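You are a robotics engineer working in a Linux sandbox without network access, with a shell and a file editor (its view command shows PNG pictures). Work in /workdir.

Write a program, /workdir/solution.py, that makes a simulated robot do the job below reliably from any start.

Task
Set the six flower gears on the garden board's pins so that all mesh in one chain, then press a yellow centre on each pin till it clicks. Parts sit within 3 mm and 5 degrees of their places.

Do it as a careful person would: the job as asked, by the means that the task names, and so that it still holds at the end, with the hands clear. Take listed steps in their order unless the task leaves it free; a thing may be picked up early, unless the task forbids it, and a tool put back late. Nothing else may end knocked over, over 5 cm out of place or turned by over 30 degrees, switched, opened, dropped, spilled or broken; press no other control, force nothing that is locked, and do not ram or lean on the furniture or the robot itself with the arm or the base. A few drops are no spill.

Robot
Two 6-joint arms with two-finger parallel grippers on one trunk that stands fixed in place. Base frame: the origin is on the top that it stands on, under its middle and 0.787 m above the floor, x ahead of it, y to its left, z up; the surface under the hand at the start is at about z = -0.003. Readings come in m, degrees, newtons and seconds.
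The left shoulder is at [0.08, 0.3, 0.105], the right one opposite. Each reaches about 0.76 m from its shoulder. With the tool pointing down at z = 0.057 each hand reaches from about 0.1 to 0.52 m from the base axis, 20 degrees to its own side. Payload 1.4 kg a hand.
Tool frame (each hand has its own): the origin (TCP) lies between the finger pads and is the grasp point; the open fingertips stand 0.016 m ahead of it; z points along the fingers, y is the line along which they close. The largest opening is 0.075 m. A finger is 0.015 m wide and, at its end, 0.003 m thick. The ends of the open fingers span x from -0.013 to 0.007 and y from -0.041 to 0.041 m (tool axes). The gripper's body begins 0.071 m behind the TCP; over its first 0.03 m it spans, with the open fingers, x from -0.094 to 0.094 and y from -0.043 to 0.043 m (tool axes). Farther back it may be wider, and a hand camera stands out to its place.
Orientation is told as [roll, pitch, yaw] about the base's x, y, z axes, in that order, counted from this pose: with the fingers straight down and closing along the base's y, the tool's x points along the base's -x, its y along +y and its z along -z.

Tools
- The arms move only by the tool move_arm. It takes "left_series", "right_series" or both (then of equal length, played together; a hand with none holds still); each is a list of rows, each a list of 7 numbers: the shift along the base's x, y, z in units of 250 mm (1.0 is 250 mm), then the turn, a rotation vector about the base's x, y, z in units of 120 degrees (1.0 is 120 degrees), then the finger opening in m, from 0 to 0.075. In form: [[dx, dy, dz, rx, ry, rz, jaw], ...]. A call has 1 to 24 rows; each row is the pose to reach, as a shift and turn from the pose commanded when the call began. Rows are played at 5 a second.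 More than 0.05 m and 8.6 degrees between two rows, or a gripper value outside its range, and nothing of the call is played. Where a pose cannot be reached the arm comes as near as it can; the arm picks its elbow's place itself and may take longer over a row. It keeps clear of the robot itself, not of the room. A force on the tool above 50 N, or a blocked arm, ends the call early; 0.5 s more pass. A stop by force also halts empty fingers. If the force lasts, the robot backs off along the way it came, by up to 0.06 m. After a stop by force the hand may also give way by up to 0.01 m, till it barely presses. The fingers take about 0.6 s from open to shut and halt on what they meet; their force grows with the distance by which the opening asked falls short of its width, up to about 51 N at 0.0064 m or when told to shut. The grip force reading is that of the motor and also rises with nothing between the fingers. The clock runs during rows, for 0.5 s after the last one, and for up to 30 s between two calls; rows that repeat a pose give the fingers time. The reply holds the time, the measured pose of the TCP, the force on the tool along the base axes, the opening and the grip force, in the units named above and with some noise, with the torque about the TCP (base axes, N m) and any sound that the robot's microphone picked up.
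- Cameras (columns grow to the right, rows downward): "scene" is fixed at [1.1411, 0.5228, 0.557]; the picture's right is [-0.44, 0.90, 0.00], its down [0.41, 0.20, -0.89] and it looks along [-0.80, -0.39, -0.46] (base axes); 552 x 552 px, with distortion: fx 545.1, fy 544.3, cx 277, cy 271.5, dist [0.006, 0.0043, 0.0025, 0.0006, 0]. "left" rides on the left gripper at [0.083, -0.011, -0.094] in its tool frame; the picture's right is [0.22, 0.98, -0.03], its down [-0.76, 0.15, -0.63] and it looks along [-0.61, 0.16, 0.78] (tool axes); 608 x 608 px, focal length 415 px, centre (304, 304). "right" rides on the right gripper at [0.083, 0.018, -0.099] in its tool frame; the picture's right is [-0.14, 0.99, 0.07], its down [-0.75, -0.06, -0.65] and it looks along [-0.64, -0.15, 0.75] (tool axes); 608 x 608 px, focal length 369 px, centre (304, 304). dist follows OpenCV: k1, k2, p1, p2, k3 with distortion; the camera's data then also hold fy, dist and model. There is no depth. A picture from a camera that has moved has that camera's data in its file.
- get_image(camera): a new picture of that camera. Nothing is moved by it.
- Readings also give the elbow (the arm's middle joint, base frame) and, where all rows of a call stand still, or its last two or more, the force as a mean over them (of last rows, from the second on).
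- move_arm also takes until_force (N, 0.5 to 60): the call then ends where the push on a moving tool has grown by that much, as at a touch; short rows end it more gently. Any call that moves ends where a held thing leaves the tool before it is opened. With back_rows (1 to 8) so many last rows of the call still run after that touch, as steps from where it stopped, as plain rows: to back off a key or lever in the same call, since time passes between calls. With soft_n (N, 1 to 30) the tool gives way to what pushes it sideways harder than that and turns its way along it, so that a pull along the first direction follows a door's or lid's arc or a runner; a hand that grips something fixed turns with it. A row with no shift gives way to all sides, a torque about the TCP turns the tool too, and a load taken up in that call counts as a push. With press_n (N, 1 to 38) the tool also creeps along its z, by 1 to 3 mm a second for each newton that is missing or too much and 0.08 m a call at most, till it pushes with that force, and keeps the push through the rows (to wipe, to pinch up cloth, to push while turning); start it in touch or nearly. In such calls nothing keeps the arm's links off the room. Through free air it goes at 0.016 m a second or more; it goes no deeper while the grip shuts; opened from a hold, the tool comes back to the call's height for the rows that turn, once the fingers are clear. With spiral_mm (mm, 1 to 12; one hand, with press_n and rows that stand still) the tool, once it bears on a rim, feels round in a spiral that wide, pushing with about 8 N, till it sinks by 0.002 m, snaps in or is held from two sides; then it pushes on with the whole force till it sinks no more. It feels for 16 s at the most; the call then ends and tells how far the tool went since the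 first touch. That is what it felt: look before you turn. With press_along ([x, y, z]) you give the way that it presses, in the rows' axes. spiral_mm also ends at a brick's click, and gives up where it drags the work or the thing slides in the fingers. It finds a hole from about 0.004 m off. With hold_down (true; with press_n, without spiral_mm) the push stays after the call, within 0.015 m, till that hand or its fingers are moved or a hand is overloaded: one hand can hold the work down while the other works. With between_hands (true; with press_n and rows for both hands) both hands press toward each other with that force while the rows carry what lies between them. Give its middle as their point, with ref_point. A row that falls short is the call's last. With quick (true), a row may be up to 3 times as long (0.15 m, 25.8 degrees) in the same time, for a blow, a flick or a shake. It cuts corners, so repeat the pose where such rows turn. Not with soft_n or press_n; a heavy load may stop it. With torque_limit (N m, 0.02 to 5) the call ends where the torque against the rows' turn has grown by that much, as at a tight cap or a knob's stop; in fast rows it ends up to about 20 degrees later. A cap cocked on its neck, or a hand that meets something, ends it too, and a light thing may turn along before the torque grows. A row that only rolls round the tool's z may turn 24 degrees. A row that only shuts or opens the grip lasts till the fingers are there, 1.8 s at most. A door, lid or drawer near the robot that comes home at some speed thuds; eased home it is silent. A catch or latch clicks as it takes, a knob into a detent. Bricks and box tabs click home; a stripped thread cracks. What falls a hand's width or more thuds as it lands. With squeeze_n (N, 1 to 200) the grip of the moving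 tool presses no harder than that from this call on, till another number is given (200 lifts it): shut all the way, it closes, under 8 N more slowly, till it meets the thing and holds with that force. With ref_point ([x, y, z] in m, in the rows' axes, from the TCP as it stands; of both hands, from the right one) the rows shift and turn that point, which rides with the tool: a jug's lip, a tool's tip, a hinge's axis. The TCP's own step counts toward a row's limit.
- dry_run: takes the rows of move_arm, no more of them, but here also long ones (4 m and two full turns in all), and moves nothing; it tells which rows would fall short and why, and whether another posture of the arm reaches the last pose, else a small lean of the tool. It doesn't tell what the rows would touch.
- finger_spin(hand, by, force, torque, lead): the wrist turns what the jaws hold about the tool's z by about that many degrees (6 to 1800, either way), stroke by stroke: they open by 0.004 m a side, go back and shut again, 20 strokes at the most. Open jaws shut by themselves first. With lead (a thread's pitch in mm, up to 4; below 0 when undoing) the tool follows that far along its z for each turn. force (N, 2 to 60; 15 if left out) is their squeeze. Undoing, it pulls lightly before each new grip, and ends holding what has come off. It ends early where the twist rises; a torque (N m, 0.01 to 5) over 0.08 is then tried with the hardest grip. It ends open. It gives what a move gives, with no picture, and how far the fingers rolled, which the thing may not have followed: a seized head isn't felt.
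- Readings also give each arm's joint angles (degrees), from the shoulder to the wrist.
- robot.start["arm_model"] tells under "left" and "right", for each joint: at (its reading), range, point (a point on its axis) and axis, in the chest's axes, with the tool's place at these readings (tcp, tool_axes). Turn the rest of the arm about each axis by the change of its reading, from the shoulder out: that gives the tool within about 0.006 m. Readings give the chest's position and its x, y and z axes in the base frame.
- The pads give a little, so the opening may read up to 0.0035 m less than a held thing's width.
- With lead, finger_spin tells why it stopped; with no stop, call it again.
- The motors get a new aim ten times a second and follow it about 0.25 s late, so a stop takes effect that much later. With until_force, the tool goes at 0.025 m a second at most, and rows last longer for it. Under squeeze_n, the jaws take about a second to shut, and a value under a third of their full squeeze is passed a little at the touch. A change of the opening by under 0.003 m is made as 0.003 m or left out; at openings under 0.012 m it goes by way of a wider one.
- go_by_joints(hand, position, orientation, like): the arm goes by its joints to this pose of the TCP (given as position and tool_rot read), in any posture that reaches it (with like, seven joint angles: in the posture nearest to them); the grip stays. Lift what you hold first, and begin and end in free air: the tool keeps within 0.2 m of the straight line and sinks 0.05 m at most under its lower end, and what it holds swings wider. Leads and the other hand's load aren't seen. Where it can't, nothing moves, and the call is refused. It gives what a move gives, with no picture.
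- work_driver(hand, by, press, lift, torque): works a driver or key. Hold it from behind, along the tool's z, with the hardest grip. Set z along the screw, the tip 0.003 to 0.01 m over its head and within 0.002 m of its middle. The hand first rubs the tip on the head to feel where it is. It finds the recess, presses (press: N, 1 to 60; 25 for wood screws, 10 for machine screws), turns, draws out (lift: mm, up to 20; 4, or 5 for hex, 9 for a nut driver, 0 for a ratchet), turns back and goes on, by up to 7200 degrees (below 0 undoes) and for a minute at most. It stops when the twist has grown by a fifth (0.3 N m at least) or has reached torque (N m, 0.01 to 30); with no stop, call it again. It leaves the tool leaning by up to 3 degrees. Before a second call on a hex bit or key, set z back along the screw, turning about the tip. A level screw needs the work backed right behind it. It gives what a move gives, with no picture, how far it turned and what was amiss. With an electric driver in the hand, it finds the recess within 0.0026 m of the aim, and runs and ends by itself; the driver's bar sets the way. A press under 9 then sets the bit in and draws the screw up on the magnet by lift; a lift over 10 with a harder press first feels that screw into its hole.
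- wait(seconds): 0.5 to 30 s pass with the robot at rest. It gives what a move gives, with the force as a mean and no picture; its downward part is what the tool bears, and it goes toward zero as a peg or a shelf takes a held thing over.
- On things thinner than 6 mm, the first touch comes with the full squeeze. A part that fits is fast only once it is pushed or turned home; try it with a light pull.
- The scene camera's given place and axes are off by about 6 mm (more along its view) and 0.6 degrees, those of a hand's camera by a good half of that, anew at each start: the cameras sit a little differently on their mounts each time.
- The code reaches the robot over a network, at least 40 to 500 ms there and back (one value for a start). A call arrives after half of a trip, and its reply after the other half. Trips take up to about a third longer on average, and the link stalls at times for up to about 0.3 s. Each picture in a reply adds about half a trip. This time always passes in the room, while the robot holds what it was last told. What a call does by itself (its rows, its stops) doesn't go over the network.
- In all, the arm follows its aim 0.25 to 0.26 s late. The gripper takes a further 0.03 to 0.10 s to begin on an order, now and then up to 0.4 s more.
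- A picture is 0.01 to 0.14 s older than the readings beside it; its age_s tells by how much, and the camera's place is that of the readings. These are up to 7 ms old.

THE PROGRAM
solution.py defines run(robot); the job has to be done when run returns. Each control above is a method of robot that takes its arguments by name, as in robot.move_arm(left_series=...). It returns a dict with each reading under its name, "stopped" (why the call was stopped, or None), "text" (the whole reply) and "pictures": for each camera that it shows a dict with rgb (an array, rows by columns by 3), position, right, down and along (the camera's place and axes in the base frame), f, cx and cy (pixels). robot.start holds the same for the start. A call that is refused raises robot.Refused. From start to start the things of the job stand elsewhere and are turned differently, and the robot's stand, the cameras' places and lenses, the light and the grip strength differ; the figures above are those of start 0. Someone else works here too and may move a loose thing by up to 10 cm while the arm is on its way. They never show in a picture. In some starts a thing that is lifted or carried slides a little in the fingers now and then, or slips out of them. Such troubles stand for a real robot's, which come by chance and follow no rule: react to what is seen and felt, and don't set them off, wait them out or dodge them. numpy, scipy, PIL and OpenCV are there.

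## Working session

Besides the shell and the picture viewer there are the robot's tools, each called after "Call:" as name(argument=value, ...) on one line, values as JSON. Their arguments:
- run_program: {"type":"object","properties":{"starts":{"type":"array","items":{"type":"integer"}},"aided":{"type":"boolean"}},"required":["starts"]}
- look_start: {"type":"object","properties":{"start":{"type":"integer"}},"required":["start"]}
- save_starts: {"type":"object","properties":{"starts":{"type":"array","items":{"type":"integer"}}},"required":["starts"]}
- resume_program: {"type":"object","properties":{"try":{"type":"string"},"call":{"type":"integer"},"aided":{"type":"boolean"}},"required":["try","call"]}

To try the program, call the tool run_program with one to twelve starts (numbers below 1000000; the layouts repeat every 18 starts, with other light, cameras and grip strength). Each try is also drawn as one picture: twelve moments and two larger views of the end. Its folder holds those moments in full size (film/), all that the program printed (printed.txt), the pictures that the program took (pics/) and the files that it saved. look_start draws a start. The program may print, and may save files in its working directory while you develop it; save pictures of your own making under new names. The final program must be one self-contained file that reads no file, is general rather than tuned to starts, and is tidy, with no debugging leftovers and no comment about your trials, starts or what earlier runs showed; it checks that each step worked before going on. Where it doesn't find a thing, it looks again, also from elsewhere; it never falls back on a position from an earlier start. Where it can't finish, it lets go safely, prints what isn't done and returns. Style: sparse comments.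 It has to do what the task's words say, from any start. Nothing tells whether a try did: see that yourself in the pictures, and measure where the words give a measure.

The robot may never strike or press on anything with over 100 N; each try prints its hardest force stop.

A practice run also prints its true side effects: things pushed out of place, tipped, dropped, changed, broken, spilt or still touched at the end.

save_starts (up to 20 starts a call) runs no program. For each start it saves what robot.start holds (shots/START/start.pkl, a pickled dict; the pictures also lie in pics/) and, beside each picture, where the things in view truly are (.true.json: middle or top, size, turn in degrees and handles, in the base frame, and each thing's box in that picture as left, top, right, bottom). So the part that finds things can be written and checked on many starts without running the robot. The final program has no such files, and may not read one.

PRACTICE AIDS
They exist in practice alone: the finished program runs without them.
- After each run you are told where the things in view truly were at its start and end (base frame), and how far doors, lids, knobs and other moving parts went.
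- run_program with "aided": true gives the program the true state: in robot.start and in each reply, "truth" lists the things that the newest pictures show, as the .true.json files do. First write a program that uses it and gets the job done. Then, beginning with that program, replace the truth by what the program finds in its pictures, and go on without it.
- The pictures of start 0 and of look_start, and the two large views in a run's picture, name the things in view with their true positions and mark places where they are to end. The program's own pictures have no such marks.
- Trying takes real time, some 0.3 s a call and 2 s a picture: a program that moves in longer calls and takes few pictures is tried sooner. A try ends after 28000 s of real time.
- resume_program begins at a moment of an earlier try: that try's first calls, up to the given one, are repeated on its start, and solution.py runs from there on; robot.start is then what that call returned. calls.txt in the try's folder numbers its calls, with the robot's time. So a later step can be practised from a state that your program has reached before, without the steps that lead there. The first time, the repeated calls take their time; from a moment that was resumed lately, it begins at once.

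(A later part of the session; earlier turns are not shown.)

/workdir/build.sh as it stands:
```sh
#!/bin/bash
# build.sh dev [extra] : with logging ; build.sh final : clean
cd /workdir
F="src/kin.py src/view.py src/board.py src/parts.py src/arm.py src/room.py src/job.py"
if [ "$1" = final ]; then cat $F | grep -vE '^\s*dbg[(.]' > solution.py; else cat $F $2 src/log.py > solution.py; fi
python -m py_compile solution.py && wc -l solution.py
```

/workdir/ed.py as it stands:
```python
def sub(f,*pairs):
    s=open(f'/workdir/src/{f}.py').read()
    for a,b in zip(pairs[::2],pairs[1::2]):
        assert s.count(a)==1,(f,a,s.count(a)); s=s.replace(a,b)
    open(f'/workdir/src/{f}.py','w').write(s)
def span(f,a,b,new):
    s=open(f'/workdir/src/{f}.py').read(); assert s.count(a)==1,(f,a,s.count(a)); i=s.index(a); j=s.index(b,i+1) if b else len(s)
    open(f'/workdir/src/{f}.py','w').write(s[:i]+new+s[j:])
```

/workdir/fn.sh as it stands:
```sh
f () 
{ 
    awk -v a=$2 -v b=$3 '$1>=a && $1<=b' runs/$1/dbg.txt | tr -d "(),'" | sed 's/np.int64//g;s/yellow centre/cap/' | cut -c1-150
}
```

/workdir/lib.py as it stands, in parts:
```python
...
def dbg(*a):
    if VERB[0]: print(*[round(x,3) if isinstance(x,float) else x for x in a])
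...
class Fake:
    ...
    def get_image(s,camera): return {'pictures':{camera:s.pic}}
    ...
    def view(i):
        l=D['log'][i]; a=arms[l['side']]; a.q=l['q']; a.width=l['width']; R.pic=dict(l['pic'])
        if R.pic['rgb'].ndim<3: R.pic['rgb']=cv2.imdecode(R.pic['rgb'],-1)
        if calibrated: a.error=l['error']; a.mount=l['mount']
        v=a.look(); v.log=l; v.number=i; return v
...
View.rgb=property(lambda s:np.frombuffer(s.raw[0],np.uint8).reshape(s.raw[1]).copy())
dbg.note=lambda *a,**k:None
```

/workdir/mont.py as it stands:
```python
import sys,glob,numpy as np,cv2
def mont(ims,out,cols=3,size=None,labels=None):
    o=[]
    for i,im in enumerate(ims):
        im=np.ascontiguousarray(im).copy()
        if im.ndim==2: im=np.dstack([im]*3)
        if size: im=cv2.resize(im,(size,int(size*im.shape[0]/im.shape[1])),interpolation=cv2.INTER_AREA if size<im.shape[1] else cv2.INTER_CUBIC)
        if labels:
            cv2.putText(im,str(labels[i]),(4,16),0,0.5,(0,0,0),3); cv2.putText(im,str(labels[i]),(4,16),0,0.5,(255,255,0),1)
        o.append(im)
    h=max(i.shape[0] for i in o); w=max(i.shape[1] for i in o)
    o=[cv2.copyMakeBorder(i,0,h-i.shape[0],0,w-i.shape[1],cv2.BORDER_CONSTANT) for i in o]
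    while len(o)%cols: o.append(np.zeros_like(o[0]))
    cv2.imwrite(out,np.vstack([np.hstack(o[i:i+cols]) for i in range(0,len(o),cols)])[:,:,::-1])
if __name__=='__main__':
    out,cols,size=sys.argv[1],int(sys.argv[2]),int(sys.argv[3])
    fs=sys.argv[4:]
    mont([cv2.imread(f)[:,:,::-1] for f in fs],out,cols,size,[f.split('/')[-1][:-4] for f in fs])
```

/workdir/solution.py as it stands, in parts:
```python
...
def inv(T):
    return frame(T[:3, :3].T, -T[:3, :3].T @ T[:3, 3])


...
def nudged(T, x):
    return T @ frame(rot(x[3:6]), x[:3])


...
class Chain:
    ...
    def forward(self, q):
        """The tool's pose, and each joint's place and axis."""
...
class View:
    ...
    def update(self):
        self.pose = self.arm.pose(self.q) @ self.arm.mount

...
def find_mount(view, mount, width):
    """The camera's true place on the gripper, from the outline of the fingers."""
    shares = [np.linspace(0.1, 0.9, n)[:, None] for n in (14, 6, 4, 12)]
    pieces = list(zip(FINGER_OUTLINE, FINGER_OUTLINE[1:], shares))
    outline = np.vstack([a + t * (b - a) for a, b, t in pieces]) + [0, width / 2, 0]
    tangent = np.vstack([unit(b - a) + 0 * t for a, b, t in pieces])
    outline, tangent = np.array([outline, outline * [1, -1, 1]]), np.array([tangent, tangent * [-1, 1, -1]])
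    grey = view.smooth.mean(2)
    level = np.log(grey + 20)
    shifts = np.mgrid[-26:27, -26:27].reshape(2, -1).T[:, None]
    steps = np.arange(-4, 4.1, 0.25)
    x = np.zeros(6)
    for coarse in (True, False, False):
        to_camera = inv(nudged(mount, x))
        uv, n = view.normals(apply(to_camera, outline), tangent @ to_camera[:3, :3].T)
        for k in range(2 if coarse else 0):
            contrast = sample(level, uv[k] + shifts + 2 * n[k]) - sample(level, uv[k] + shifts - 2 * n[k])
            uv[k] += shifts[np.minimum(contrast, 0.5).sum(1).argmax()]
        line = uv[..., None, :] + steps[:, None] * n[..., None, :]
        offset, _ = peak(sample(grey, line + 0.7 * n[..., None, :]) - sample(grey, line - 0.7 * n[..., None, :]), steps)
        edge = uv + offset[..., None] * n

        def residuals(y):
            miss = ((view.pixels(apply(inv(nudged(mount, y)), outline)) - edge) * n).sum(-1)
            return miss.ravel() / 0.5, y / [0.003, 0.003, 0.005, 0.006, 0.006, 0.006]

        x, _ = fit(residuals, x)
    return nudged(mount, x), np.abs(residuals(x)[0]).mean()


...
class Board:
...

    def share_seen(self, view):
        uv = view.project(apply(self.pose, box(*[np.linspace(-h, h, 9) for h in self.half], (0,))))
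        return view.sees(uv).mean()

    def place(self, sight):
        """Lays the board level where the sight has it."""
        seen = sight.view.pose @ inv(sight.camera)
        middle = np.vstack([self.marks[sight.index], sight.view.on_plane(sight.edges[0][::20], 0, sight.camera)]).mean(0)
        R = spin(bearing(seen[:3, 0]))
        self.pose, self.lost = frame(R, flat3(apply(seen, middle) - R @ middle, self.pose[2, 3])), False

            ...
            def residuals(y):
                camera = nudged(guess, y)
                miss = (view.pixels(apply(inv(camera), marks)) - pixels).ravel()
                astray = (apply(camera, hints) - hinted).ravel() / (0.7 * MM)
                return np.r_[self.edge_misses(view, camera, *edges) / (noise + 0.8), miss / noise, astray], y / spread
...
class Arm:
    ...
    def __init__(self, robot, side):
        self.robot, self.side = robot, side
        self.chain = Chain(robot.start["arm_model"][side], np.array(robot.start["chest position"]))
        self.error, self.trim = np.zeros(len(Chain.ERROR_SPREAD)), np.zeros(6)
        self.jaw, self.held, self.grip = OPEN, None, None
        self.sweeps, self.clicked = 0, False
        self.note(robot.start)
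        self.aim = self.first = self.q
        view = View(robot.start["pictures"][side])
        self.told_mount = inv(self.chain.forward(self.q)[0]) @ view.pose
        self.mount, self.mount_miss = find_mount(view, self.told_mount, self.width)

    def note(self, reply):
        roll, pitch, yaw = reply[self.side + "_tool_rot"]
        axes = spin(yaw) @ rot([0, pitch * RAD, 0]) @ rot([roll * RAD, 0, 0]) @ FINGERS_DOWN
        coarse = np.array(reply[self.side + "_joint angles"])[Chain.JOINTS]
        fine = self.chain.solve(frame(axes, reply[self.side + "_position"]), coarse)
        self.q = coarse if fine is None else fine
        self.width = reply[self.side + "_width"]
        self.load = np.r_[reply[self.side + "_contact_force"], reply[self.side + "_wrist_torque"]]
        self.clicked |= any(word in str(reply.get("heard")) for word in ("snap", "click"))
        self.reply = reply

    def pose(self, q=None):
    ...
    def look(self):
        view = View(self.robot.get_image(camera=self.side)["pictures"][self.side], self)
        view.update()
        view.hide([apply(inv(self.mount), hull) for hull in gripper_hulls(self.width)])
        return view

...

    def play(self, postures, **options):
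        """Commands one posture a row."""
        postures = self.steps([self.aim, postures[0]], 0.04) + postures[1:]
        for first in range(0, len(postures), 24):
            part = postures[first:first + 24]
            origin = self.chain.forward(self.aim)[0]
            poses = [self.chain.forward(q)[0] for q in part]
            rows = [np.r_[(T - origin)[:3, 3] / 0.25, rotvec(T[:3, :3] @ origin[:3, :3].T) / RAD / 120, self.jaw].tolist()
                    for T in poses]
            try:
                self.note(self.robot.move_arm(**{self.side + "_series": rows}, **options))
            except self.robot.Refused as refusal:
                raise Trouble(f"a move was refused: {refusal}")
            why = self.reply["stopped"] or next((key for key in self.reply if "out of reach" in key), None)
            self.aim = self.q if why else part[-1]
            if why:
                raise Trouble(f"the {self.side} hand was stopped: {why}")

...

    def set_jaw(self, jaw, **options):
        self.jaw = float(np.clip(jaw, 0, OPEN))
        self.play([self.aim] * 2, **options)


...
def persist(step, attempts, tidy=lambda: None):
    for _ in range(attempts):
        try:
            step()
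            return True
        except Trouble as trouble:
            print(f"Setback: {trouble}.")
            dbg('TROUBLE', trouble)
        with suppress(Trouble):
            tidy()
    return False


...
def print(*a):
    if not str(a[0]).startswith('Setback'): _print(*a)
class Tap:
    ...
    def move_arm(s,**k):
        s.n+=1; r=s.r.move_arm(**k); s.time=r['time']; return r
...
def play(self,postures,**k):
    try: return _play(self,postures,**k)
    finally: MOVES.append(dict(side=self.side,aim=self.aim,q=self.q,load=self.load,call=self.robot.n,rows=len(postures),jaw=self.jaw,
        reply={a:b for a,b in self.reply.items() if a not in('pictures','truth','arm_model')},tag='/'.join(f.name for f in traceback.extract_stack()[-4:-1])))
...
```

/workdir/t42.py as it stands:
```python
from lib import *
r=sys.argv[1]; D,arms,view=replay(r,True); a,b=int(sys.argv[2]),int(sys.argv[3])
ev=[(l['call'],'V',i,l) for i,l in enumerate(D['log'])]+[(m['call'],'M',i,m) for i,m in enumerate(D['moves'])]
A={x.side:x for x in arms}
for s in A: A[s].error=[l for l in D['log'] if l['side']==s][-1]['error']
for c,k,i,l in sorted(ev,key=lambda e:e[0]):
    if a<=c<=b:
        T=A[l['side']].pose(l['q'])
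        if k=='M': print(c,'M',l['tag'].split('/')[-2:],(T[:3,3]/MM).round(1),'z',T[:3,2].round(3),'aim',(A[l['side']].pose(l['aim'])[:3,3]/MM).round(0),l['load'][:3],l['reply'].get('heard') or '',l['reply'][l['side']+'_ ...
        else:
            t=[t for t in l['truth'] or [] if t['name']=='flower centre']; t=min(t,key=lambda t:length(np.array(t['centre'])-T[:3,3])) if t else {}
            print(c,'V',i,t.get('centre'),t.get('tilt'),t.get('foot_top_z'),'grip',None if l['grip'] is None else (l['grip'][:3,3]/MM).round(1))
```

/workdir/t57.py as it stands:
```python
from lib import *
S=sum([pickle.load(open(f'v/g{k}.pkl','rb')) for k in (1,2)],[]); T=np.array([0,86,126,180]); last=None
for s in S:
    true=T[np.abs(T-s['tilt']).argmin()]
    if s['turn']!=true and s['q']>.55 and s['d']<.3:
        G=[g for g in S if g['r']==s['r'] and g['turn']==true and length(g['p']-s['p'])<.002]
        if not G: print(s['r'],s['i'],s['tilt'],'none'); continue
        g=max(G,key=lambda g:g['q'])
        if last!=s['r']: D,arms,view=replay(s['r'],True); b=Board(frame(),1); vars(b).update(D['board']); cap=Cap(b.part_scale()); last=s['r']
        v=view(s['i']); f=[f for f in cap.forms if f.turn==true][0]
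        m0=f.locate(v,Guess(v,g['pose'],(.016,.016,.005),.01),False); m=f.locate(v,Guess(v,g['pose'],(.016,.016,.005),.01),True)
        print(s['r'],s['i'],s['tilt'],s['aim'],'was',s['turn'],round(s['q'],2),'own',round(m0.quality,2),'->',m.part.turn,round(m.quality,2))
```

```bash
cd /workdir && python t57.py | grep -v " 79 "; python t42.py 025_start120 338 354 | cut -c1-200; . ./fn.sh; f 025_start120 330 340
```

```text
025_start119 142 82 True was 0 0.58 own 0.8 -> 86 0.83
338 M ['withdraw', 'glide'] [284.9 137.4  71.5] z [ 0.13 -0.08 -0.99] aim [287. 136.  76.] [ 0.4  0.  -1.9]  0.0324
339 M ['travel', 'travel'] [187.3 -68.1  65. ] z [-0.1  -0.14 -0.99] aim [186. -68.  60.] [ 0.7 -0.8  0.5]  0.0324
340 V 115 [0.179, -0.075, 0.001] 83 [-0.014, 0.016] grip [-1.2  0.1 18. ]
341 M ['pick', 'settle'] [182.3 -72.3  33.5] z [-0.11 -0.14 -0.98] aim [183. -71.  28.] [-0.2 -0.3 -0.2]  0.0324
342 V 116 [0.179, -0.075, 0.001] 83 [-0.014, 0.016] grip [-1.2  0.1 18. ]
343 M ['pick', 'glide'] [182.8 -75.3  14.7] z [-0.12 -0.14 -0.98] aim [182. -73.   4.] [-0.4 -0.3  2.9]  0.0324
344 M ['mount', 'pick'] [181.  -76.1   9.8] z [-0.12 -0.13 -0.98] aim [181. -70.  -4.] [-1.5 -1.7  3.8]  0.0324
345 M ['mount', 'pick'] [181.2 -76.    8.7] z [-0.13 -0.13 -0.98] aim [182. -68.  -7.] [-0.1 -1.   6.5]  0.0324
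346 M ['pick', 'set_jaw'] [180.3 -75.2   8.5] z [-0.13 -0.13 -0.98] aim [182. -68.  -7.] [-1.3 -0.8  4.7]  0.0195
347 M ['pick', 'glide'] [178.6 -71.6  26.2] z [-0.13 -0.11 -0.98] aim [182. -73.  32.] [ 0.1 -0.2 -0.7]  0.0195
348 V 117 [0.178, -0.07, 0.018] 82 [0.003, 0.033] grip [-5.9  0.  20.4]
349 M ['recover', 'set_jaw'] [178.6 -71.6  26.1] z [-0.13 -0.11 -0.98] aim [182. -73.  32.] [-0.6 -0.5 -0.6]  0.0195
350 M ['withdraw', 'glide'] [177.5 -69.7  44.6] z [-0.14 -0.1  -0.98] aim [179. -72.  51.] [-0.1  0.8 -0.6]  0.0195
351 M ['travel', 'travel'] [180.4 -77.2  37.9] z [-0.12 -0.14 -0.98] aim [180. -76.  33.] [-0.5  0.4  0.7]  0.0195
352 M ['set_down', 'glide'] [180.8 -78.    9.9] z [-0.12 -0.14 -0.98] aim [180. -76.   5.] [-0.2 -0.5  1.3]  0.0195
353 M ['release', 'set_jaw'] [181.1 -78.5   9.5] z [-0.12 -0.14 -0.98] aim [180. -76.   5.] [-0.4  0.   0.6]  0.0324
354 M ['withdraw', 'glide'] [179.6 -76.1  27.8] z [-0.13 -0.13 -0.98] aim [181. -78.  35.] [ 0.2 -0.9 -0.4]  0.0324
330 597 grip 113 0.68 [-0.0 0.0 -0.0] 0.08 0.0 19.1
330 597 board 1 1 [0.36 0.18 0.37] [0.0 -0.9 0.2] 0.5 [[-0.4 -0.2 0.3] -0.0 [-0.0 -0.4 0.2] 0.0]
330 597 OFF [0.4 -0.5 18.5] 0.2 0.3 [0.8 -1.2 0.6]
332 599 grip 114 0.84 [0.1 0.0 0.1] 0.1 0.0 19.1
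332 599 board 1 1 [0.39 0.17 0.35] [0.3 -0.8 -0.3] 0.4 [[-0.5 0.0 0.5] -0.1 [-0.0 -0.4 0.2] 0.1]
332 599 OFF [0.2 -0.1 2.1] 0.2 0.3 [0.4 0.7 5.3]
333 602 press 10 None [-1.4 0.1 10.9]
334 603 press 18 None [-1.3 -0.9 18.2]
335 605 press 26 snap [-0.4 -0.1 23.9]
338 610 plan cap 90 left -10 119 2 82 2 DETOUR 75 [0.221 0.076 0.022]
340 615 see 115 90 0.8 [-0.5 0.4 -3.6] -3.6 1.0 []
```

```bash
cd /workdir && python - <<'E'
from ed import *
sub('arm','''        view = View(robot.start["pictures"][side])
        self.told_mount = inv(self.chain.forward(self.q)[0]) @ view.pose
        self.mount, self.mount_miss = find_mount(view, self.told_mount, self.width)
''','''        view = View(robot.start["pictures"][side])
        self.mount = find_mount(view, inv(self.chain.forward(self.q)[0]) @ view.pose, self.width)

    def listen(self, reply):
        self.clicked |= any(word in str(reply.get("heard")) for word in ("snap", "click"))
        return reply
''','''        self.load = np.r_[reply[self.side + "_contact_force"], reply[self.side + "_wrist_torque"]]
        self.clicked |= any(word in str(reply.get("heard")) for word in ("snap", "click"))
        self.reply = reply
''','''        dbg.reply(self, reply)
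''','''View(self.robot.get_image(camera=self.side)["pictures"][self.side], self)''','''View(self.listen(self.robot.get_image(camera=self.side))["pictures"][self.side], self)''',
'''    def play(self, postures, **options):''','''    def play(self, postures):''',
'''                self.note(self.robot.move_arm(**{self.side + "_series": rows}, **options))''','''                reply = self.listen(self.robot.move_arm(**{self.side + "_series": rows}))''',
'''            why = self.reply["stopped"] or next((key for key in self.reply if "out of reach" in key), None)''','''            self.note(reply)
            why = reply["stopped"] or next((key for key in reply if "out of reach" in key), None)''',
'''    def set_jaw(self, jaw, **options):''','''    def set_jaw(self, jaw):''','''[self.aim] * 2, **options)''','''[self.aim] * 2)''')
sub('view','    return nudged(mount, x), np.abs(residuals(x)[0]).mean()','    return nudged(mount, x)')
span('board','    def share_seen','    def place(self','')
sub('job','        except Trouble as trouble:\n            print(f"Setback: {trouble}.")\n            dbg(\'TROUBLE\', trouble)','        except (Trouble, ValueError, cv2.error) as trouble:\n            print(f"Setback: {trouble}.")\n            dbg(\'TROUBLE\', trouble if isinstance(trouble, Trouble) else traceback.format_exc())')
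sub('log','dbg.note=lambda','dbg.reply=lambda a,r: vars(a).update(reply=r,load=np.r_[r[a.side+"_contact_force"],r[a.side+"_wrist_torque"]])\ndbg.note=lambda')
E
echo 'dbg.reply=lambda a,r: vars(a).update(reply=r,load=np.zeros(6))' >> lib.py
./build.sh final && python - <<'E'
import ast,re,collections
s=open('/workdir/solution.py').read(); t=ast.parse(s)
words=collections.Counter(re.findall(r'[A-Za-z_]\w*',s))
defs=set(); loads=set()
for n in ast.walk(t):
    if isinstance(n,(ast.FunctionDef,ast.ClassDef)): defs.add(n.name)
    if isinstance(n,ast.Name): (defs if isinstance(n.ctx,ast.Store) else loads).add(n.id)
    if isinstance(n,ast.Attribute): (defs if isinstance(n.ctx,ast.Store) else loads).add(n.attr)
    if isinstance(n,ast.keyword) and n.arg: defs.add(n.arg)
    if isinstance(n,ast.arg): defs.add(n.arg)
print(sorted(defs-loads))
print([(i+1,len(l)) for i,l in enumerate(s.split('\n')) if len(l)>125])
E
./build.sh dev
```

```text
1972 solution.py
['_', '__init__', 'borderMode', 'default', 'keepdims', 'maxsize', 'minlength', 'rcond', 'returnPoints', 'run']
[(635, 127), (702, 126), (800, 127), (855, 127), (901, 136), (916, 128), (921, 131), (923, 130), (968, 128), (970, 139), (1303, 126), (1349, 128), (1495, 135), (1496, 132), (1554, 131), (1606, 127), (1617, 127), (1860, 133)]
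2047 solution.py
```

Call:
run_program(starts=[130,131,132,133,134,135,136,137,138,139,140,141], aided=true)

```text
start 130: the program ran to its end; ended at 586 s after 340 calls; force stops 0; side effects: none; picture: runs/026_start130/film.png
truly, at the start (base frame, m): garden board middle [0.296, -0.028, 0.021], turned 79.0 degrees; red flower gear middle [0.21, -0.362, 0.014], turned -153.0 degrees; blue flower gear middle [0.3, 0.234, 0.007], turned -119.0 degrees; orange flower gear middle [0.353, 0.348, 0.007], turned 150.0 degrees; white flower gear middle [0.208, -0.228, 0.007], turned 89.0 degrees; pink flower gear middle [0.305, -0.332, 0.007], turned -149.0 degrees; purple flower gear middle [0.462, 0.315, 0.007], turned -99.0 degrees; flower centre middle [0.229, -0.473, 0.0], turned -124.0 degrees; flower centre middle [0.297, -0.271, 0.005], turned -64.0 degrees; flower centre middle [0.351, -0.289, 0.005], turned 101.0 degrees; flower centre middle [0.403, 0.264, 0.005], turned 36.0 degrees; flower centre middle [0.36, 0.191, 0.005], turned 150.0 degrees; flower centre middle [0.448, 0.185, 0.005], turned 138.0 degrees; activity tray middle [0.4, 0.28, -0.002], turned 76.0 degrees; activity tray middle [0.255, -0.329, -0.002], turned 77.0 degrees; model tower middle [0.643, 0.426, 0.077], turned -131.0 degrees
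truly, at the end (base frame, m): garden board middle [0.296, -0.028, 0.021], turned 79.0 degrees; red flower gear middle [0.245, -0.123, 0.033], turned -144.0 degrees; blue flower gear middle [0.298, -0.08, 0.027], turned -153.0 degrees; orange flower gear middle [0.268, -0.031, 0.027], turned 125.0 degrees; white flower gear middle [0.312, -0.001, 0.027], turned -169.0 degrees; pink flower gear middle [0.291, 0.045, 0.027], turned -72.0 degrees; purple flower gear middle [0.351, 0.072, 0.027], turned -144.0 degrees; flower centre middle [0.298, -0.08, 0.047], turned -28.0 degrees; flower centre middle [0.268, -0.03, 0.047], turned -16.0 degrees; flower centre middle [0.245, -0.124, 0.047], turned 136.0 degrees; flower centre middle [0.291, 0.045, 0.047], turned -3.0 degrees; flower centre middle [0.351, 0.073, 0.047], turned 50.0 degrees; flower centre middle [0.312, 0.0, 0.047], turned 97.0 degrees; activity tray middle [0.255, -0.329, -0.002], turned 77.0 degrees; activity tray middle [0.4, 0.28, -0.002], turned 76.0 degrees; purple pyjama top middle [0.363, 0.657, -0.006], its own corners (two of the hem, then the upper outer ends) [[0.57, 0.417, -0.006], [0.66, 0.77, -0.005], [0.307, 0.954, -0.005], [0.173, 0.422, -0.005]], the middle of its top edge [0.146, 0.712, -0.006], 100% lying open

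start 131: the program ran to its end; ended at 601 s after 357 calls; force stops 0; side effects: none; picture: runs/026_start131/film.png
truly, at the start (base frame, m): garden board middle [0.245, 0.297, 0.023], turned -70.0 degrees; red flower gear middle [0.203, 0.671, 0.017], turned -113.0 degrees; blue flower gear middle [0.331, 0.031, 0.011], turned 132.0 degrees; orange flower gear middle [0.105, 0.628, 0.011], turned -118.0 degrees; white flower gear middle [0.259, 0.573, 0.011], turned 178.0 degrees; pink flower gear middle [0.38, -0.045, 0.011], turned 39.0 degrees; purple flower gear middle [0.28, -0.093, 0.011], turned 159.0 degrees; flower centre middle [0.172, 0.578, 0.009], turned -144.0 degrees; flower centre middle [0.132, 0.572, 0.009], turned 84.0 degrees; flower centre middle [0.245, 0.513, 0.009], turned -47.0 degrees; flower centre middle [0.285, 0.002, 0.009], turned -17.0 degrees; flower centre middle [0.25, 0.027, 0.009], turned 26.0 degrees; flower centre middle [0.236, -0.002, 0.009], turned 6.0 degrees; purple pyjama top middle [0.519, -0.381, -0.002], its own corners (two of the hem, then the upper outer ends) [[0.227, -0.258, -0.002], [0.305, -0.615, -0.001], [0.702, -0.622, -0.001], [0.585, -0.086, -0.001]], the middle of its top edge [0.738, -0.333, -0.002], 100% lying open; activity tray middle [0.307, -0.026, 0.002], turned -77.0 degrees; activity tray middle [0.181, 0.607, 0.002], turned -84.0 degrees
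truly, at the end (base frame, m): garden board middle [0.245, 0.297, 0.023], turned -70.0 degrees; red flower gear middle [0.24, 0.402, 0.036], turned -135.0 degrees; blue flower gear middle [0.217, 0.34, 0.03], turned 129.0 degrees; orange flower gear middle [0.267, 0.313, 0.03], turned -174.0 degrees; white flower gear middle [0.245, 0.265, 0.03], turned 85.0 degrees; pink flower gear middle [0.285, 0.238, 0.03], turned 107.0 degrees; purple flower gear middle [0.248, 0.185, 0.03], turned -169.0 degrees; flower centre middle [0.285, 0.238, 0.048], turned 132.0 degrees; flower centre middle [0.267, 0.313, 0.048], turned 17.0 degrees; flower centre middle [0.216, 0.339, 0.048], turned -102.0 degrees; flower centre middle [0.245, 0.266, 0.048], turned 18.0 degrees; flower centre middle [0.239, 0.402, 0.048], turned -139.0 degrees; flower centre middle [0.248, 0.185, 0.048], turned 55.0 degrees; purple pyjama top middle [0.519, -0.381, -0.002], its own corners (two of the hem, then the upper outer ends) [[0.227, -0.258, -0.002], [0.305, -0.615, -0.001], [0.702, -0.622, -0.001], [0.585, -0.086, -0.001]], the middle of its top edge [0.738, -0.333, -0.002], 100% lying open; activity tray middle [0.185, 0.605, 0.002], turned -84.0 degrees
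The yellow centre has slipped out of the fingers.

start 132: the program ran to its end; ended at 628 s after 364 calls; force stops 0; side effects: none; picture: runs/026_start132/film.png
truly, at the start (base frame, m): garden board middle [0.46, -0.055, 0.02], turned -177.0 degrees; red flower gear middle [0.415, 0.358, 0.018], turned -151.0 degrees; blue flower gear middle [0.395, -0.314, 0.006], turned -11.0 degrees; orange flower gear middle [0.394, -0.421, 0.006], turned -20.0 degrees; white flower gear middle [0.479, 0.242, 0.012], turned -146.0 degrees; pink flower gear middle [0.277, 0.311, 0.006], turned -111.0 degrees; purple flower gear middle [0.289, -0.41, 0.006], turned 91.0 degrees; flower centre middle [0.331, 0.228, 0.004], turned 130.0 degrees; flower centre middle [0.294, 0.176, 0.004], turned 137.0 degrees; flower centre middle [0.298, 0.215, 0.004], turned -73.0 degrees; flower centre middle [0.327, -0.321, 0.004], turned -32.0 degrees; flower centre middle [0.467, -0.329, -0.001], turned 147.0 degrees; flower centre middle [0.272, -0.321, 0.004], turned -51.0 degrees; activity tray middle [0.357, 0.278, -0.003], turned -69.0 degrees; activity tray middle [0.339, -0.367, -0.003], turned -94.0 degrees; folded pyjama top middle [0.62, 0.132, -0.181]
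truly, at the end (base frame, m): garden board middle [0.46, -0.055, 0.02], turned -177.0 degrees; red flower gear middle [0.564, -0.081, 0.034], turned 140.0 degrees; blue flower gear middle [0.51, -0.041, 0.027], turned 23.0 degrees; orange flower gear middle [0.469, -0.081, 0.027], turned 18.0 degrees; white flower gear middle [0.43, -0.046, 0.027], turned 160.0 degrees; pink flower gear middle [0.39, -0.077, 0.027], turned -133.0 degrees; purple flower gear middle [0.351, -0.025, 0.027], turned 166.0 degrees; flower centre middle [0.51, -0.04, 0.048], turned 103.0 degrees; flower centre middle [0.43, -0.046, 0.048], turned 95.0 degrees; flower centre middle [0.351, -0.025, 0.048], turned -158.0 degrees; flower centre middle [0.469, -0.081, 0.048], turned 0.0 degrees; flower centre middle [0.564, -0.081, 0.048], turned 122.0 degrees; flower centre middle [0.391, -0.077, 0.048], turned -18.0 degrees; activity tray middle [0.343, -0.333, -0.003], turned -101.0 degrees; activity tray middle [0.357, 0.278, -0.003], turned -69.0 degrees; purple pyjama top middle [0.484, -0.718, -0.007], its own corners (two of the hem, then the upper outer ends) [[0.227, -0.532, -0.008], [0.222, -0.896, -0.007], [0.607, -0.994, -0.007], [0.615, -0.445, -0.007]], the middle of its top edge [0.708, -0.721, -0.008], 100% lying open

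start 133: the program ran to its end; ended at 628 s after 359 calls; force stops 0; side effects: none; picture: runs/026_start133/film.png
truly, at the start (base frame, m): garden board middle [0.386, 0.062, 0.026], turned 7.0 degrees; red flower gear middle [0.303, 0.47, 0.019], turned -71.0 degrees; blue flower gear middle [0.381, -0.143, 0.013], turned 81.0 degrees; orange flower gear middle [0.416, -0.217, 0.013], turned 10.0 degrees; white flower gear middle [0.315, 0.344, 0.013], turned 12.0 degrees; pink flower gear middle [0.185, 0.432, 0.013], turned -68.0 degrees; purple flower gear middle [0.301, -0.292, 0.013], turned -62.0 degrees; flower centre middle [0.168, 0.37, 0.011], turned -179.0 degrees; flower centre middle [0.265, 0.325, 0.011], turned 119.0 degrees; flower centre middle [0.192, 0.34, 0.011], turned 11.0 degrees; flower centre middle [0.338, -0.208, 0.011], turned -28.0 degrees; flower centre middle [0.325, -0.143, 0.011], turned 149.0 degrees; flower centre middle [0.266, -0.199, 0.011], turned -46.0 degrees; activity tray middle [0.345, -0.233, 0.004], turned -81.0 degrees; seeds tin middle [0.559, 0.398, 0.055], turned 20.0 degrees; activity tray middle [0.254, 0.412, 0.004], turned -82.0 degrees
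truly, at the end (base frame, m): garden board middle [0.386, 0.062, 0.026], turned 7.0 degrees; red flower gear middle [0.291, 0.079, 0.038], turned -178.0 degrees; blue flower gear middle [0.342, 0.045, 0.032], turned 108.0 degrees; orange flower gear middle [0.376, 0.084, 0.032], turned 15.0 degrees; white flower gear middle [0.413, 0.055, 0.032], turned 40.0 degrees; pink flower gear middle [0.446, 0.085, 0.032], turned -153.0 degrees; purple flower gear middle [0.486, 0.041, 0.032], turned -30.0 degrees; flower centre middle [0.377, 0.084, 0.05], turned 70.0 degrees; flower centre middle [0.447, 0.085, 0.05], turned 78.0 degrees; flower centre middle [0.414, 0.055, 0.05], turned 15.0 degrees; flower centre middle [0.342, 0.045, 0.05], turned 9.0 degrees; flower centre middle [0.486, 0.041, 0.05], turned 170.0 degrees; flower centre middle [0.291, 0.079, 0.05], turned -40.0 degrees; activity tray middle [0.253, 0.413, 0.004], turned -82.0 degrees; model tower middle [0.499, 0.544, 0.083], turned -9.0 degrees; activity tray middle [0.345, -0.233, 0.004], turned -81.0 degrees
The red gear has slipped out of the fingers.

start 134: the program ran to its end; ended at 626 s after 334 calls; force stops 0; side effects: none; picture: runs/026_start134/film.png
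truly, at the start (base frame, m): garden board middle [0.457, 0.129, 0.025], turned 173.0 degrees; red flower gear middle [0.594, 0.526, 0.019], turned -140.0 degrees; blue flower gear middle [0.471, -0.135, 0.012], turned 23.0 degrees; orange flower gear middle [0.428, -0.244, 0.012], turned -25.0 degrees; white flower gear middle [0.576, 0.432, 0.012], turned 131.0 degrees; pink flower gear middle [0.45, 0.533, 0.012], turned -178.0 degrees; purple flower gear middle [0.307, -0.22, 0.012], turned 86.0 degrees; flower centre middle [0.494, 0.387, 0.011], turned 28.0 degrees; flower centre middle [0.531, 0.362, 0.011], turned -38.0 degrees; flower centre middle [0.474, 0.433, 0.011], turned 155.0 degrees; flower centre middle [0.414, -0.127, 0.011], turned -43.0 degrees; flower centre middle [0.406, -0.072, 0.011], turned 38.0 degrees; flower centre middle [0.317, -0.16, 0.011], turned -140.0 degrees; activity tray middle [0.37, -0.175, 0.004], turned -99.0 degrees; activity tray middle [0.511, 0.458, 0.004], turned -99.0 degrees; shampoo bottle middle [0.224, 0.122, 0.083], turned -28.0 degrees
truly, at the end (base frame, m): garden board middle [0.457, 0.129, 0.025], turned 173.0 degrees; red flower gear middle [0.548, 0.088, 0.037], turned 176.0 degrees; blue flower gear middle [0.504, 0.135, 0.031], turned 84.0 degrees; orange flower gear middle [0.461, 0.104, 0.031], turned 39.0 degrees; white flower gear middle [0.431, 0.142, 0.031], turned 104.0 degrees; pink flower gear middle [0.39, 0.12, 0.031], turned 119.0 degrees; purple flower gear middle [0.362, 0.173, 0.031], turned 130.0 degrees; flower centre middle [0.362, 0.174, 0.05], turned -10.0 degrees; flower centre middle [0.431, 0.142, 0.05], turned -75.0 degrees; flower centre middle [0.548, 0.089, 0.05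], turned 118.0 degrees; flower centre middle [0.461, 0.104, 0.05], turned -17.0 degrees; flower centre middle [0.505, 0.135, 0.05], turned 109.0 degrees; flower centre middle [0.391, 0.12, 0.05], turned -115.0 degrees; purple pyjama top middle [0.436, -0.559, 0.0], its own corners (two of the hem, then the upper outer ends) [[0.216, -0.331, -0.001], [0.147, -0.69, 0.0], [0.509, -0.853, 0.0], [0.613, -0.314, 0.0]], the middle of its top edge [0.656, -0.602, -0.001], 100% lying open; paint bottle middle [0.274, 0.682, 0.073], turned -171.0 degrees; activity tray middle [0.511, 0.458, 0.004], turned -99.0 degrees

start 135: the program ran to its end; ended at 551 s after 327 calls; force stops 0; side effects: none; picture: runs/026_start135/film.png
truly, at the start (base frame, m): garden board middle [0.432, 0.104, 0.027], turned -11.0 degrees; red flower gear middle [0.445, 0.47, 0.02], turned 163.0 degrees; blue flower gear middle [0.311, 0.542, 0.013], turned -59.0 degrees; orange flower gear middle [0.386, -0.223, 0.013], turned -27.0 degrees; white flower gear middle [0.416, 0.363, 0.013], turned -122.0 degrees; pink flower gear middle [0.412, -0.108, 0.013], turned -125.0 degrees; purple flower gear middle [0.293, -0.188, 0.013], turned 150.0 degrees; flower centre middle [0.348, 0.428, 0.011], turned -37.0 degrees; flower centre middle [0.273, 0.409, 0.011], turned 53.0 degrees; flower centre middle [0.269, 0.473, 0.011], turned 30.0 degrees; flower centre middle [0.304, -0.127, 0.011], turned -168.0 degrees; flower centre middle [0.345, -0.149, 0.011], turned 140.0 degrees; flower centre middle [0.334, -0.086, 0.011], turned -123.0 degrees; activity tray middle [0.336, -0.158, 0.004], turned -101.0 degrees; activity tray middle [0.366, 0.461, 0.004], turned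 -104.0 degrees; purple pyjama top middle [0.456, -0.54, 0.0], its own corners (two of the hem, then the upper outer ends) [[0.202, -0.35, -0.001], [0.191, -0.714, 0.0], [0.574, -0.818, 0.0], [0.591, -0.269, 0.0]], the middle of its top edge [0.68, -0.547, -0.001], 100% lying open
truly, at the end (base frame, m): garden board middle [0.432, 0.104, 0.027], turned -11.0 degrees; red flower gear middle [0.343, 0.153, 0.04], turned 117.0 degrees; blue flower gear middle [0.383, 0.101, 0.033], turned -87.0 degrees; orange flower gear middle [0.43, 0.129, 0.033], turned 23.0 degrees; white flower gear middle [0.458, 0.088, 0.033], turned -108.0 degrees; pink flower gear middle [0.501, 0.106, 0.033], turned -108.0 degrees; purple flower gear middle [0.526, 0.05, 0.033], turned -174.0 degrees; flower centre middle [0.458, 0.088, 0.053], turned -94.0 degrees; flower centre middle [0.501, 0.107, 0.053], turned -4.0 degrees; flower centre middle [0.43, 0.13, 0.053], turned 18.0 degrees; flower centre middle [0.342, 0.153, 0.053], turned -133.0 degrees; flower centre middle [0.526, 0.05, 0.053], turned 171.0 degrees; flower centre middle [0.383, 0.102, 0.053], turned -107.0 degrees; activity tray middle [0.366, 0.461, 0.004], turned -105.0 degrees; seeds tin middle [0.15, 0.57, 0.054], turned 67.0 degrees; purple pyjama top middle [0.456, -0.54, 0.0], its own corners (two of the hem, then the upper outer ends) [[0.202, -0.35, -0.001], [0.191, -0.714, 0.0], [0.574, -0.818, 0.0], [0.591, -0.269, 0.0]], the middle of its top edge [0.68, -0.547, -0.001], 100% lying open

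start 136: the program ran to its end; ended at 577 s after 349 calls; force stops 0; side effects: none; picture: runs/026_start136/film.png
truly, at the start (base frame, m): garden board middle [0.449, 0.168, 0.023], turned -171.0 degrees; red flower gear middle [0.269, -0.2, 0.016], turned -58.0 degrees; blue flower gear middle [0.381, -0.091, 0.01], turned -3.0 degrees; orange flower gear middle [0.381, -0.206, 0.01], turned 17.0 degrees; white flower gear middle [0.479, 0.328, 0.014], turned 110.0 degrees; pink flower gear middle [0.358, 0.526, 0.01], turned 130.0 degrees; purple flower gear middle [0.482, 0.476, 0.01], turned 85.0 degrees; flower centre middle [0.351, 0.429, 0.008], turned 97.0 degrees; flower centre middle [0.422, 0.389, 0.008], turned -27.0 degrees; flower centre middle [0.299, 0.385, 0.008], turned 116.0 degrees; flower centre middle [0.344, -0.136, 0.008], turned 157.0 degrees; flower centre middle [0.258, -0.127, 0.008], turned 150.0 degrees; flower centre middle [0.253, -0.048, 0.008], turned 160.0 degrees; activity tray middle [0.423, 0.448, 0.0], turned -103.0 degrees; activity tray middle [0.318, -0.164, 0.0], turned -98.0 degrees; purple pyjama top middle [0.381, -0.576, -0.003], its own corners (two of the hem, then the upper outer ends) [[0.156, -0.352, -0.004], [0.094, -0.711, -0.003], [0.46, -0.868, -0.003], [0.553, -0.327, -0.003]], the middle of its top edge [0.602, -0.614, -0.004], 100% lying open
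truly, at the end (base frame, m): garden board middle [0.449, 0.168, 0.023], turned -171.0 degrees; red flower gear middle [0.548, 0.155, 0.036], turned -10.0 degrees; blue flower gear middle [0.494, 0.187, 0.029], turned 101.0 degrees; orange flower gear middle [0.461, 0.145, 0.029], turned 58.0 degrees; white flower gear middle [0.42, 0.173, 0.029], turned 118.0 degrees; pink flower gear middle [0.388, 0.142, 0.029], turned 73.0 degrees; purple flower gear middle [0.345, 0.185, 0.029], turned 42.0 degrees; flower centre middle [0.345, 0.185, 0.049], turned 47.0 degrees; flower centre middle [0.388, 0.141, 0.049], turned -65.0 degrees; flower centre middle [0.461, 0.145, 0.049], turned 94.0 degrees; flower centre middle [0.549, 0.155, 0.049], turned -162.0 degrees; flower centre middle [0.494, 0.187, 0.049], turned -153.0 degrees; flower centre middle [0.421, 0.173, 0.049], turned -129.0 degrees; activity tray middle [0.422, 0.448, 0.0], turned -103.0 degrees; purple pyjama top middle [0.381, -0.576, -0.003], its own corners (two of the hem, then the upper outer ends) [[0.156, -0.352, -0.004], [0.094, -0.711, -0.003], [0.46, -0.868, -0.003], [0.553, -0.327, -0.003]], the middle of its top edge [0.602, -0.614, -0.004], 100% lying open; activity tray middle [0.314, -0.165, 0.0], turned -97.0 degrees

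start 137: the program ran to its end; ended at 525 s after 332 calls; force stops 0; side effects: none; picture: runs/026_start137/film.png
truly, at the start (base frame, m): garden board middle [0.44, -0.002, 0.024], turned -150.0 degrees; red flower gear middle [0.397, 0.347, 0.018], turned -179.0 degrees; blue flower gear middle [0.501, -0.197, 0.019], turned -76.0 degrees; orange flower gear middle [0.473, -0.37, 0.012], turned -10.0 degrees; white flower gear middle [0.393, 0.235, 0.012], turned -21.0 degrees; pink flower gear middle [0.243, 0.371, 0.012], turned 159.0 degrees; purple flower gear middle [0.355, -0.378, 0.012], turned 101.0 degrees; flower centre middle [0.261, 0.255, 0.01], turned 9.0 degrees; flower centre middle [0.471, 0.161, 0.004], turned -78.0 degrees; flower centre middle [0.32, 0.454, 0.004], turned -93.0 degrees; flower centre middle [0.409, -0.265, 0.01], turned 2.0 degrees; flower centre middle [0.396, -0.221, 0.01], turned 101.0 degrees; flower centre middle [0.339, -0.218, 0.01], turned -15.0 degrees; activity tray middle [0.403, -0.32, 0.003], turned -84.0 degrees; activity tray middle [0.334, 0.302, 0.003], turned -84.0 degrees; seeds tin middle [0.593, 0.252, 0.054], turned 116.0 degrees
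truly, at the end (base frame, m): garden board middle [0.44, -0.002, 0.024], turned -150.0 degrees; red flower gear middle [0.542, 0.022, 0.036], turned 126.0 degrees; blue flower gear middle [0.476, 0.034, 0.03], turned -65.0 degrees; orange flower gear middle [0.459, -0.02, 0.03], turned 50.0 degrees; white flower gear middle [0.41, -0.007, 0.03], turned -89.0 degrees; pink flower gear middle [0.39, -0.05, 0.03], turned 63.0 degrees; purple flower gear middle [0.332, -0.023, 0.03], turned 163.0 degrees; flower centre middle [0.41, -0.007, 0.049], turned -34.0 degrees; flower centre middle [0.542, 0.022, 0.049], turned -93.0 degrees; flower centre middle [0.477, 0.033, 0.049], turned -153.0 degrees; flower centre middle [0.332, -0.024, 0.049], turned 47.0 degrees; flower centre middle [0.39, -0.051, 0.049], turned 71.0 degrees; flower centre middle [0.459, -0.02, 0.049], turned -62.0 degrees; activity tray middle [0.334, 0.302, 0.003], turned -84.0 degrees; activity tray middle [0.403, -0.32, 0.003], turned -84.0 degrees; seeds tin middle [0.593, 0.252, 0.054], turned 116.0 degrees

start 138: the program ran to its end; ended at 540 s after 332 calls; force stops 0; side effects: none; picture: runs/026_start138/film.png
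truly, at the start (base frame, m): garden board middle [0.265, 0.125, 0.02], turned -85.0 degrees; red flower gear middle [0.312, 0.499, 0.013], turned -100.0 degrees; blue flower gear middle [0.334, -0.15, 0.007], turned 165.0 degrees; orange flower gear middle [0.36, -0.26, 0.007], turned -8.0 degrees; white flower gear middle [0.337, 0.349, 0.011], turned 72.0 degrees; pink flower gear middle [0.182, 0.496, 0.007], turned 52.0 degrees; purple flower gear middle [0.247, -0.27, 0.007], turned 103.0 degrees; flower centre middle [0.381, 0.598, 0.0], turned -144.0 degrees; flower centre middle [0.225, 0.448, 0.005], turned -19.0 degrees; flower centre middle [0.252, 0.347, 0.005], turned -91.0 degrees; flower centre middle [0.263, -0.162, 0.005], turned -102.0 degrees; flower centre middle [0.387, -0.04, 0.0], turned 26.0 degrees; flower centre middle [0.242, -0.062, 0.0], turned 2.0 degrees; activity tray middle [0.292, -0.214, -0.002], turned -82.0 degrees; activity tray middle [0.255, 0.44, -0.002], turned -85.0 degrees; purple pyjama top middle [0.439, -0.56, -0.006], its own corners (two of the hem, then the upper outer ends) [[0.167, -0.396, -0.007], [0.192, -0.76, -0.005], [0.584, -0.825, -0.006], [0.547, -0.278, -0.006]], the middle of its top edge [0.662, -0.545, -0.007], 100% lying open
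truly, at the end (base frame, m): garden board middle [0.265, 0.125, 0.02], turned -85.0 degrees; red flower gear middle [0.287, 0.223, 0.032], turned -173.0 degrees; blue flower gear middle [0.251, 0.171, 0.026], turned -176.0 degrees; orange flower gear middle [0.289, 0.134, 0.026], turned 52.0 degrees; white flower gear middle [0.258, 0.097, 0.026], turned 24.0 degrees; pink flower gear middle [0.288, 0.062, 0.026], turned -6.0 degrees; purple flower gear middle [0.24, 0.023, 0.026], turned 153.0 degrees; flower centre middle [0.25, 0.171, 0.045], turned 134.0 degrees; flower centre middle [0.258, 0.097, 0.045], turned -105.0 degrees; flower centre middle [0.287, 0.062, 0.045], turned 152.0 degrees; flower centre middle [0.24, 0.023, 0.045], turned -80.0 degrees; flower centre middle [0.289, 0.134, 0.045], turned 31.0 degrees; flower centre middle [0.287, 0.223, 0.045], turned 53.0 degrees; activity tray middle [0.255, 0.44, -0.002], turned -85.0 degrees; purple pyjama top middle [0.439, -0.56, -0.006], its own corners (two of the hem, then the upper outer ends) [[0.167, -0.396, -0.007], [0.192, -0.76, -0.005], [0.584, -0.825, -0.006], [0.547, -0.278, -0.006]], the middle of its top edge [0.662, -0.545, -0.007], 100% lying open; shampoo bottle middle [0.524, 0.58, 0.077], turned 160.0 degrees

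start 139: the program ran to its end; ended at 578 s after 333 calls; force stops 0; side effects: none; picture: runs/026_start139/film.png
truly, at the start (base frame, m): garden board middle [0.358, 0.031, 0.024], turned -162.0 degrees; red flower gear middle [0.356, 0.361, 0.017], turned -89.0 degrees; blue flower gear middle [0.425, -0.165, 0.01], turned -50.0 degrees; orange flower gear middle [0.397, -0.302, 0.01], turned -16.0 degrees; white flower gear middle [0.325, 0.279, 0.01], turned -92.0 degrees; pink flower gear middle [0.264, 0.409, 0.01], turned -117.0 degrees; purple flower gear middle [0.279, -0.296, 0.01], turned 95.0 degrees; flower centre middle [0.315, 0.53, 0.004], turned 34.0 degrees; flower centre middle [0.398, 0.282, 0.008], turned -93.0 degrees; flower centre middle [0.249, 0.317, 0.008], turned -27.0 degrees; flower centre middle [0.276, -0.203, 0.008], turned 97.0 degrees; flower centre middle [0.321, -0.17, 0.008], turned -34.0 degrees; flower centre middle [0.273, -0.148, 0.008], turned 105.0 degrees; activity tray middle [0.333, -0.245, 0.001], turned -90.0 degrees; activity tray middle [0.318, 0.36, 0.001], turned -86.0 degrees; purple pyjama top middle [0.463, -0.606, -0.003], its own corners (two of the hem, then the upper outer ends) [[0.204, -0.423, -0.003], [0.203, -0.788, -0.002], [0.59, -0.88, -0.002], [0.591, -0.331, -0.002]], the middle of its top edge [0.687, -0.606, -0.003], 100% lying open
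truly, at the end (base frame, m): garden board middle [0.358, 0.031, 0.024], turned -162.0 degrees; red flower gear middle [0.462, 0.034, 0.037], turned -45.0 degrees; blue flower gear middle [0.4, 0.058, 0.031], turned -39.0 degrees; orange flower gear middle [0.372, 0.009, 0.031], turned -22.0 degrees; white flower gear middle [0.327, 0.032, 0.031], turned 168.0 degrees; pink flower gear middle [0.298, -0.007, 0.031], turned 150.0 degrees; purple flower gear middle [0.247, 0.032, 0.031], turned 151.0 degrees; flower centre middle [0.462, 0.034, 0.051], turned -10.0 degrees; flower centre middle [0.4, 0.058, 0.051], turned -119.0 degrees; flower centre middle [0.327, 0.032, 0.051], turned -83.0 degrees; flower centre middle [0.373, 0.009, 0.051], turned 115.0 degrees; flower centre middle [0.247, 0.031, 0.051], turned -1.0 degrees; flower centre middle [0.298, -0.007, 0.051], turned 77.0 degrees; activity tray middle [0.318, 0.36, 0.001], turned -86.0 degrees; activity tray middle [0.333, -0.245, 0.001], turned -90.0 degrees; purple pyjama top middle [0.463, -0.606, -0.003], its own corners (two of the hem, then the upper outer ends) [[0.204, -0.423, -0.003], [0.203, -0.788, -0.002], [0.59, -0.88, -0.002], [0.591, -0.331, -0.002]], the middle of its top edge [0.687, -0.606, -0.003], 100% lying open

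start 140: the program ran to its end; ended at 565 s after 337 calls; force stops 0; side effects: none; picture: runs/026_start140/film.png
truly, at the start (base frame, m): garden board middle [0.479, 0.185, 0.028], turned 161.0 degrees; red flower gear middle [0.557, 0.56, 0.021], turned 172.0 degrees; blue flower gear middle [0.427, 0.587, 0.014], turned -107.0 degrees; orange flower gear middle [0.356, -0.212, 0.014], turned -42.0 degrees; white flower gear middle [0.526, 0.442, 0.014], turned 8.0 degrees; pink flower gear middle [0.405, -0.107, 0.014], turned -38.0 degrees; purple flower gear middle [0.253, -0.156, 0.014], turned 69.0 degrees; flower centre middle [0.583, 0.647, 0.007], turned -117.0 degrees; flower centre middle [0.504, 0.601, 0.012], turned 39.0 degrees; flower centre middle [0.491, 0.475, 0.012], turned -38.0 degrees; flower centre middle [0.371, 0.031, 0.007], turned 114.0 degrees; flower centre middle [0.305, -0.047, 0.012], turned 67.0 degrees; flower centre middle [0.318, 0.044, 0.007], turned 94.0 degrees; activity tray middle [0.323, -0.133, 0.004], turned -116.0 degrees; purple pyjama top middle [0.369, -0.499, 0.001], its own corners (two of the hem, then the upper outer ends) [[0.164, -0.257, 0.0], [0.072, -0.61, 0.002], [0.422, -0.797, 0.001], [0.562, -0.266, 0.001]], the middle of its top edge [0.586, -0.556, 0.0], 100% lying open; activity tray middle [0.502, 0.513, 0.004], turned -109.0 degrees
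truly, at the end (base frame, m): garden board middle [0.479, 0.186, 0.028], turned 161.0 degrees; red flower gear middle [0.558, 0.128, 0.042], turned 148.0 degrees; blue flower gear middle [0.526, 0.181, 0.035], turned -122.0 degrees; orange flower gear middle [0.478, 0.161, 0.035], turned -22.0 degrees; white flower gear middle [0.457, 0.204, 0.035], turned -16.0 degrees; pink flower gear middle [0.414, 0.191, 0.035], turned -11.0 degrees; purple flower gear middle [0.397, 0.249, 0.035], turned 133.0 degrees; flower centre middle [0.558, 0.128, 0.055], turned -137.0 degrees; flower centre middle [0.413, 0.191, 0.055], turned -10.0 degrees; flower centre middle [0.457, 0.204, 0.055], turned -73.0 degrees; flower centre middle [0.526, 0.181, 0.055], turned 140.0 degrees; flower centre middle [0.397, 0.249, 0.055], turned 108.0 degrees; flower centre middle [0.478, 0.161, 0.055], turned 120.0 degrees; purple pyjama top middle [0.369, -0.499, 0.001], its own corners (two of the hem, then the upper outer ends) [[0.164, -0.257, 0.0], [0.072, -0.61, 0.002], [0.422, -0.797, 0.001], [0.562, -0.266, 0.001]], the middle of its top edge [0.586, -0.556, 0.0], 100% lying open; activity tray middle [0.501, 0.513, 0.004], turned -109.0 degrees; activity tray middle [0.323, -0.133, 0.004], turned -116.0 degrees

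start 141: the program ran to its end; ended at 633 s after 342 calls; force stops 0; side effects: none; picture: runs/026_start141/film.png
truly, at the start (base frame, m): garden board middle [0.482, 0.242, 0.023], turned -8.0 degrees; red flower gear middle [0.537, 0.66, 0.015], turned 26.0 degrees; blue flower gear middle [0.425, -0.009, 0.009], turned 42.0 degrees; orange flower gear middle [0.432, -0.115, 0.009], turned 153.0 degrees; white flower gear middle [0.548, 0.522, 0.009], turned -124.0 degrees; pink flower gear middle [0.427, 0.667, 0.009], turned -179.0 degrees; purple flower gear middle [0.333, -0.096, 0.009], turned -63.0 degrees; flower centre middle [0.46, 0.56, 0.006], turned 59.0 degrees; flower centre middle [0.481, 0.587, 0.006], turned -114.0 degrees; flower centre middle [0.531, 0.421, 0.002], turned 165.0 degrees; flower centre middle [0.281, -0.005, 0.006], turned -139.0 degrees; flower centre middle [0.506, 0.07, 0.002], turned -81.0 degrees; flower centre middle [0.298, 0.043, 0.006], turned -126.0 degrees; purple pyjama top middle [0.443, -0.461, -0.005], its own corners (two of the hem, then the upper outer ends) [[0.215, -0.241, -0.006], [0.158, -0.601, -0.004], [0.525, -0.752, -0.005], [0.611, -0.21, -0.005]], the middle of its top edge [0.664, -0.497, -0.006], 100% lying open; activity tray middle [0.373, -0.067, -0.001], turned -99.0 degrees; activity tray middle [0.488, 0.593, -0.001], turned -97.0 degrees
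truly, at the end (base frame, m): garden board middle [0.482, 0.241, 0.023], turned -8.0 degrees; red flower gear middle [0.394, 0.283, 0.037], turned -17.0 degrees; blue flower gear middle [0.435, 0.237, 0.03], turned 100.0 degrees; orange flower gear middle [0.478, 0.266, 0.03], turned 174.0 degrees; white flower gear middle [0.507, 0.228, 0.03], turned -147.0 degrees; pink flower gear middle [0.547, 0.249, 0.03], turned 90.0 degrees; purple flower gear middle [0.574, 0.195, 0.03], turned -16.0 degrees; flower centre middle [0.574, 0.195, 0.051], turned 19.0 degrees; flower centre middle [0.547, 0.248, 0.051], turned -153.0 degrees; flower centre middle [0.394, 0.283, 0.051], turned 141.0 degrees; flower centre middle [0.478, 0.266, 0.051], turned -87.0 degrees; flower centre middle [0.435, 0.237, 0.051], turned -15.0 degrees; flower centre middle [0.507, 0.228, 0.051], turned -87.0 degrees; purple pyjama top middle [0.443, -0.461, -0.005], its own corners (two of the hem, then the upper outer ends) [[0.215, -0.241, -0.006], [0.158, -0.601, -0.004], [0.525, -0.752, -0.005], [0.611, -0.21, -0.005]], the middle of its top edge [0.664, -0.497, -0.006], 100% lying open; activity tray middle [0.486, 0.597, -0.001], turned -98.0 degrees
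```

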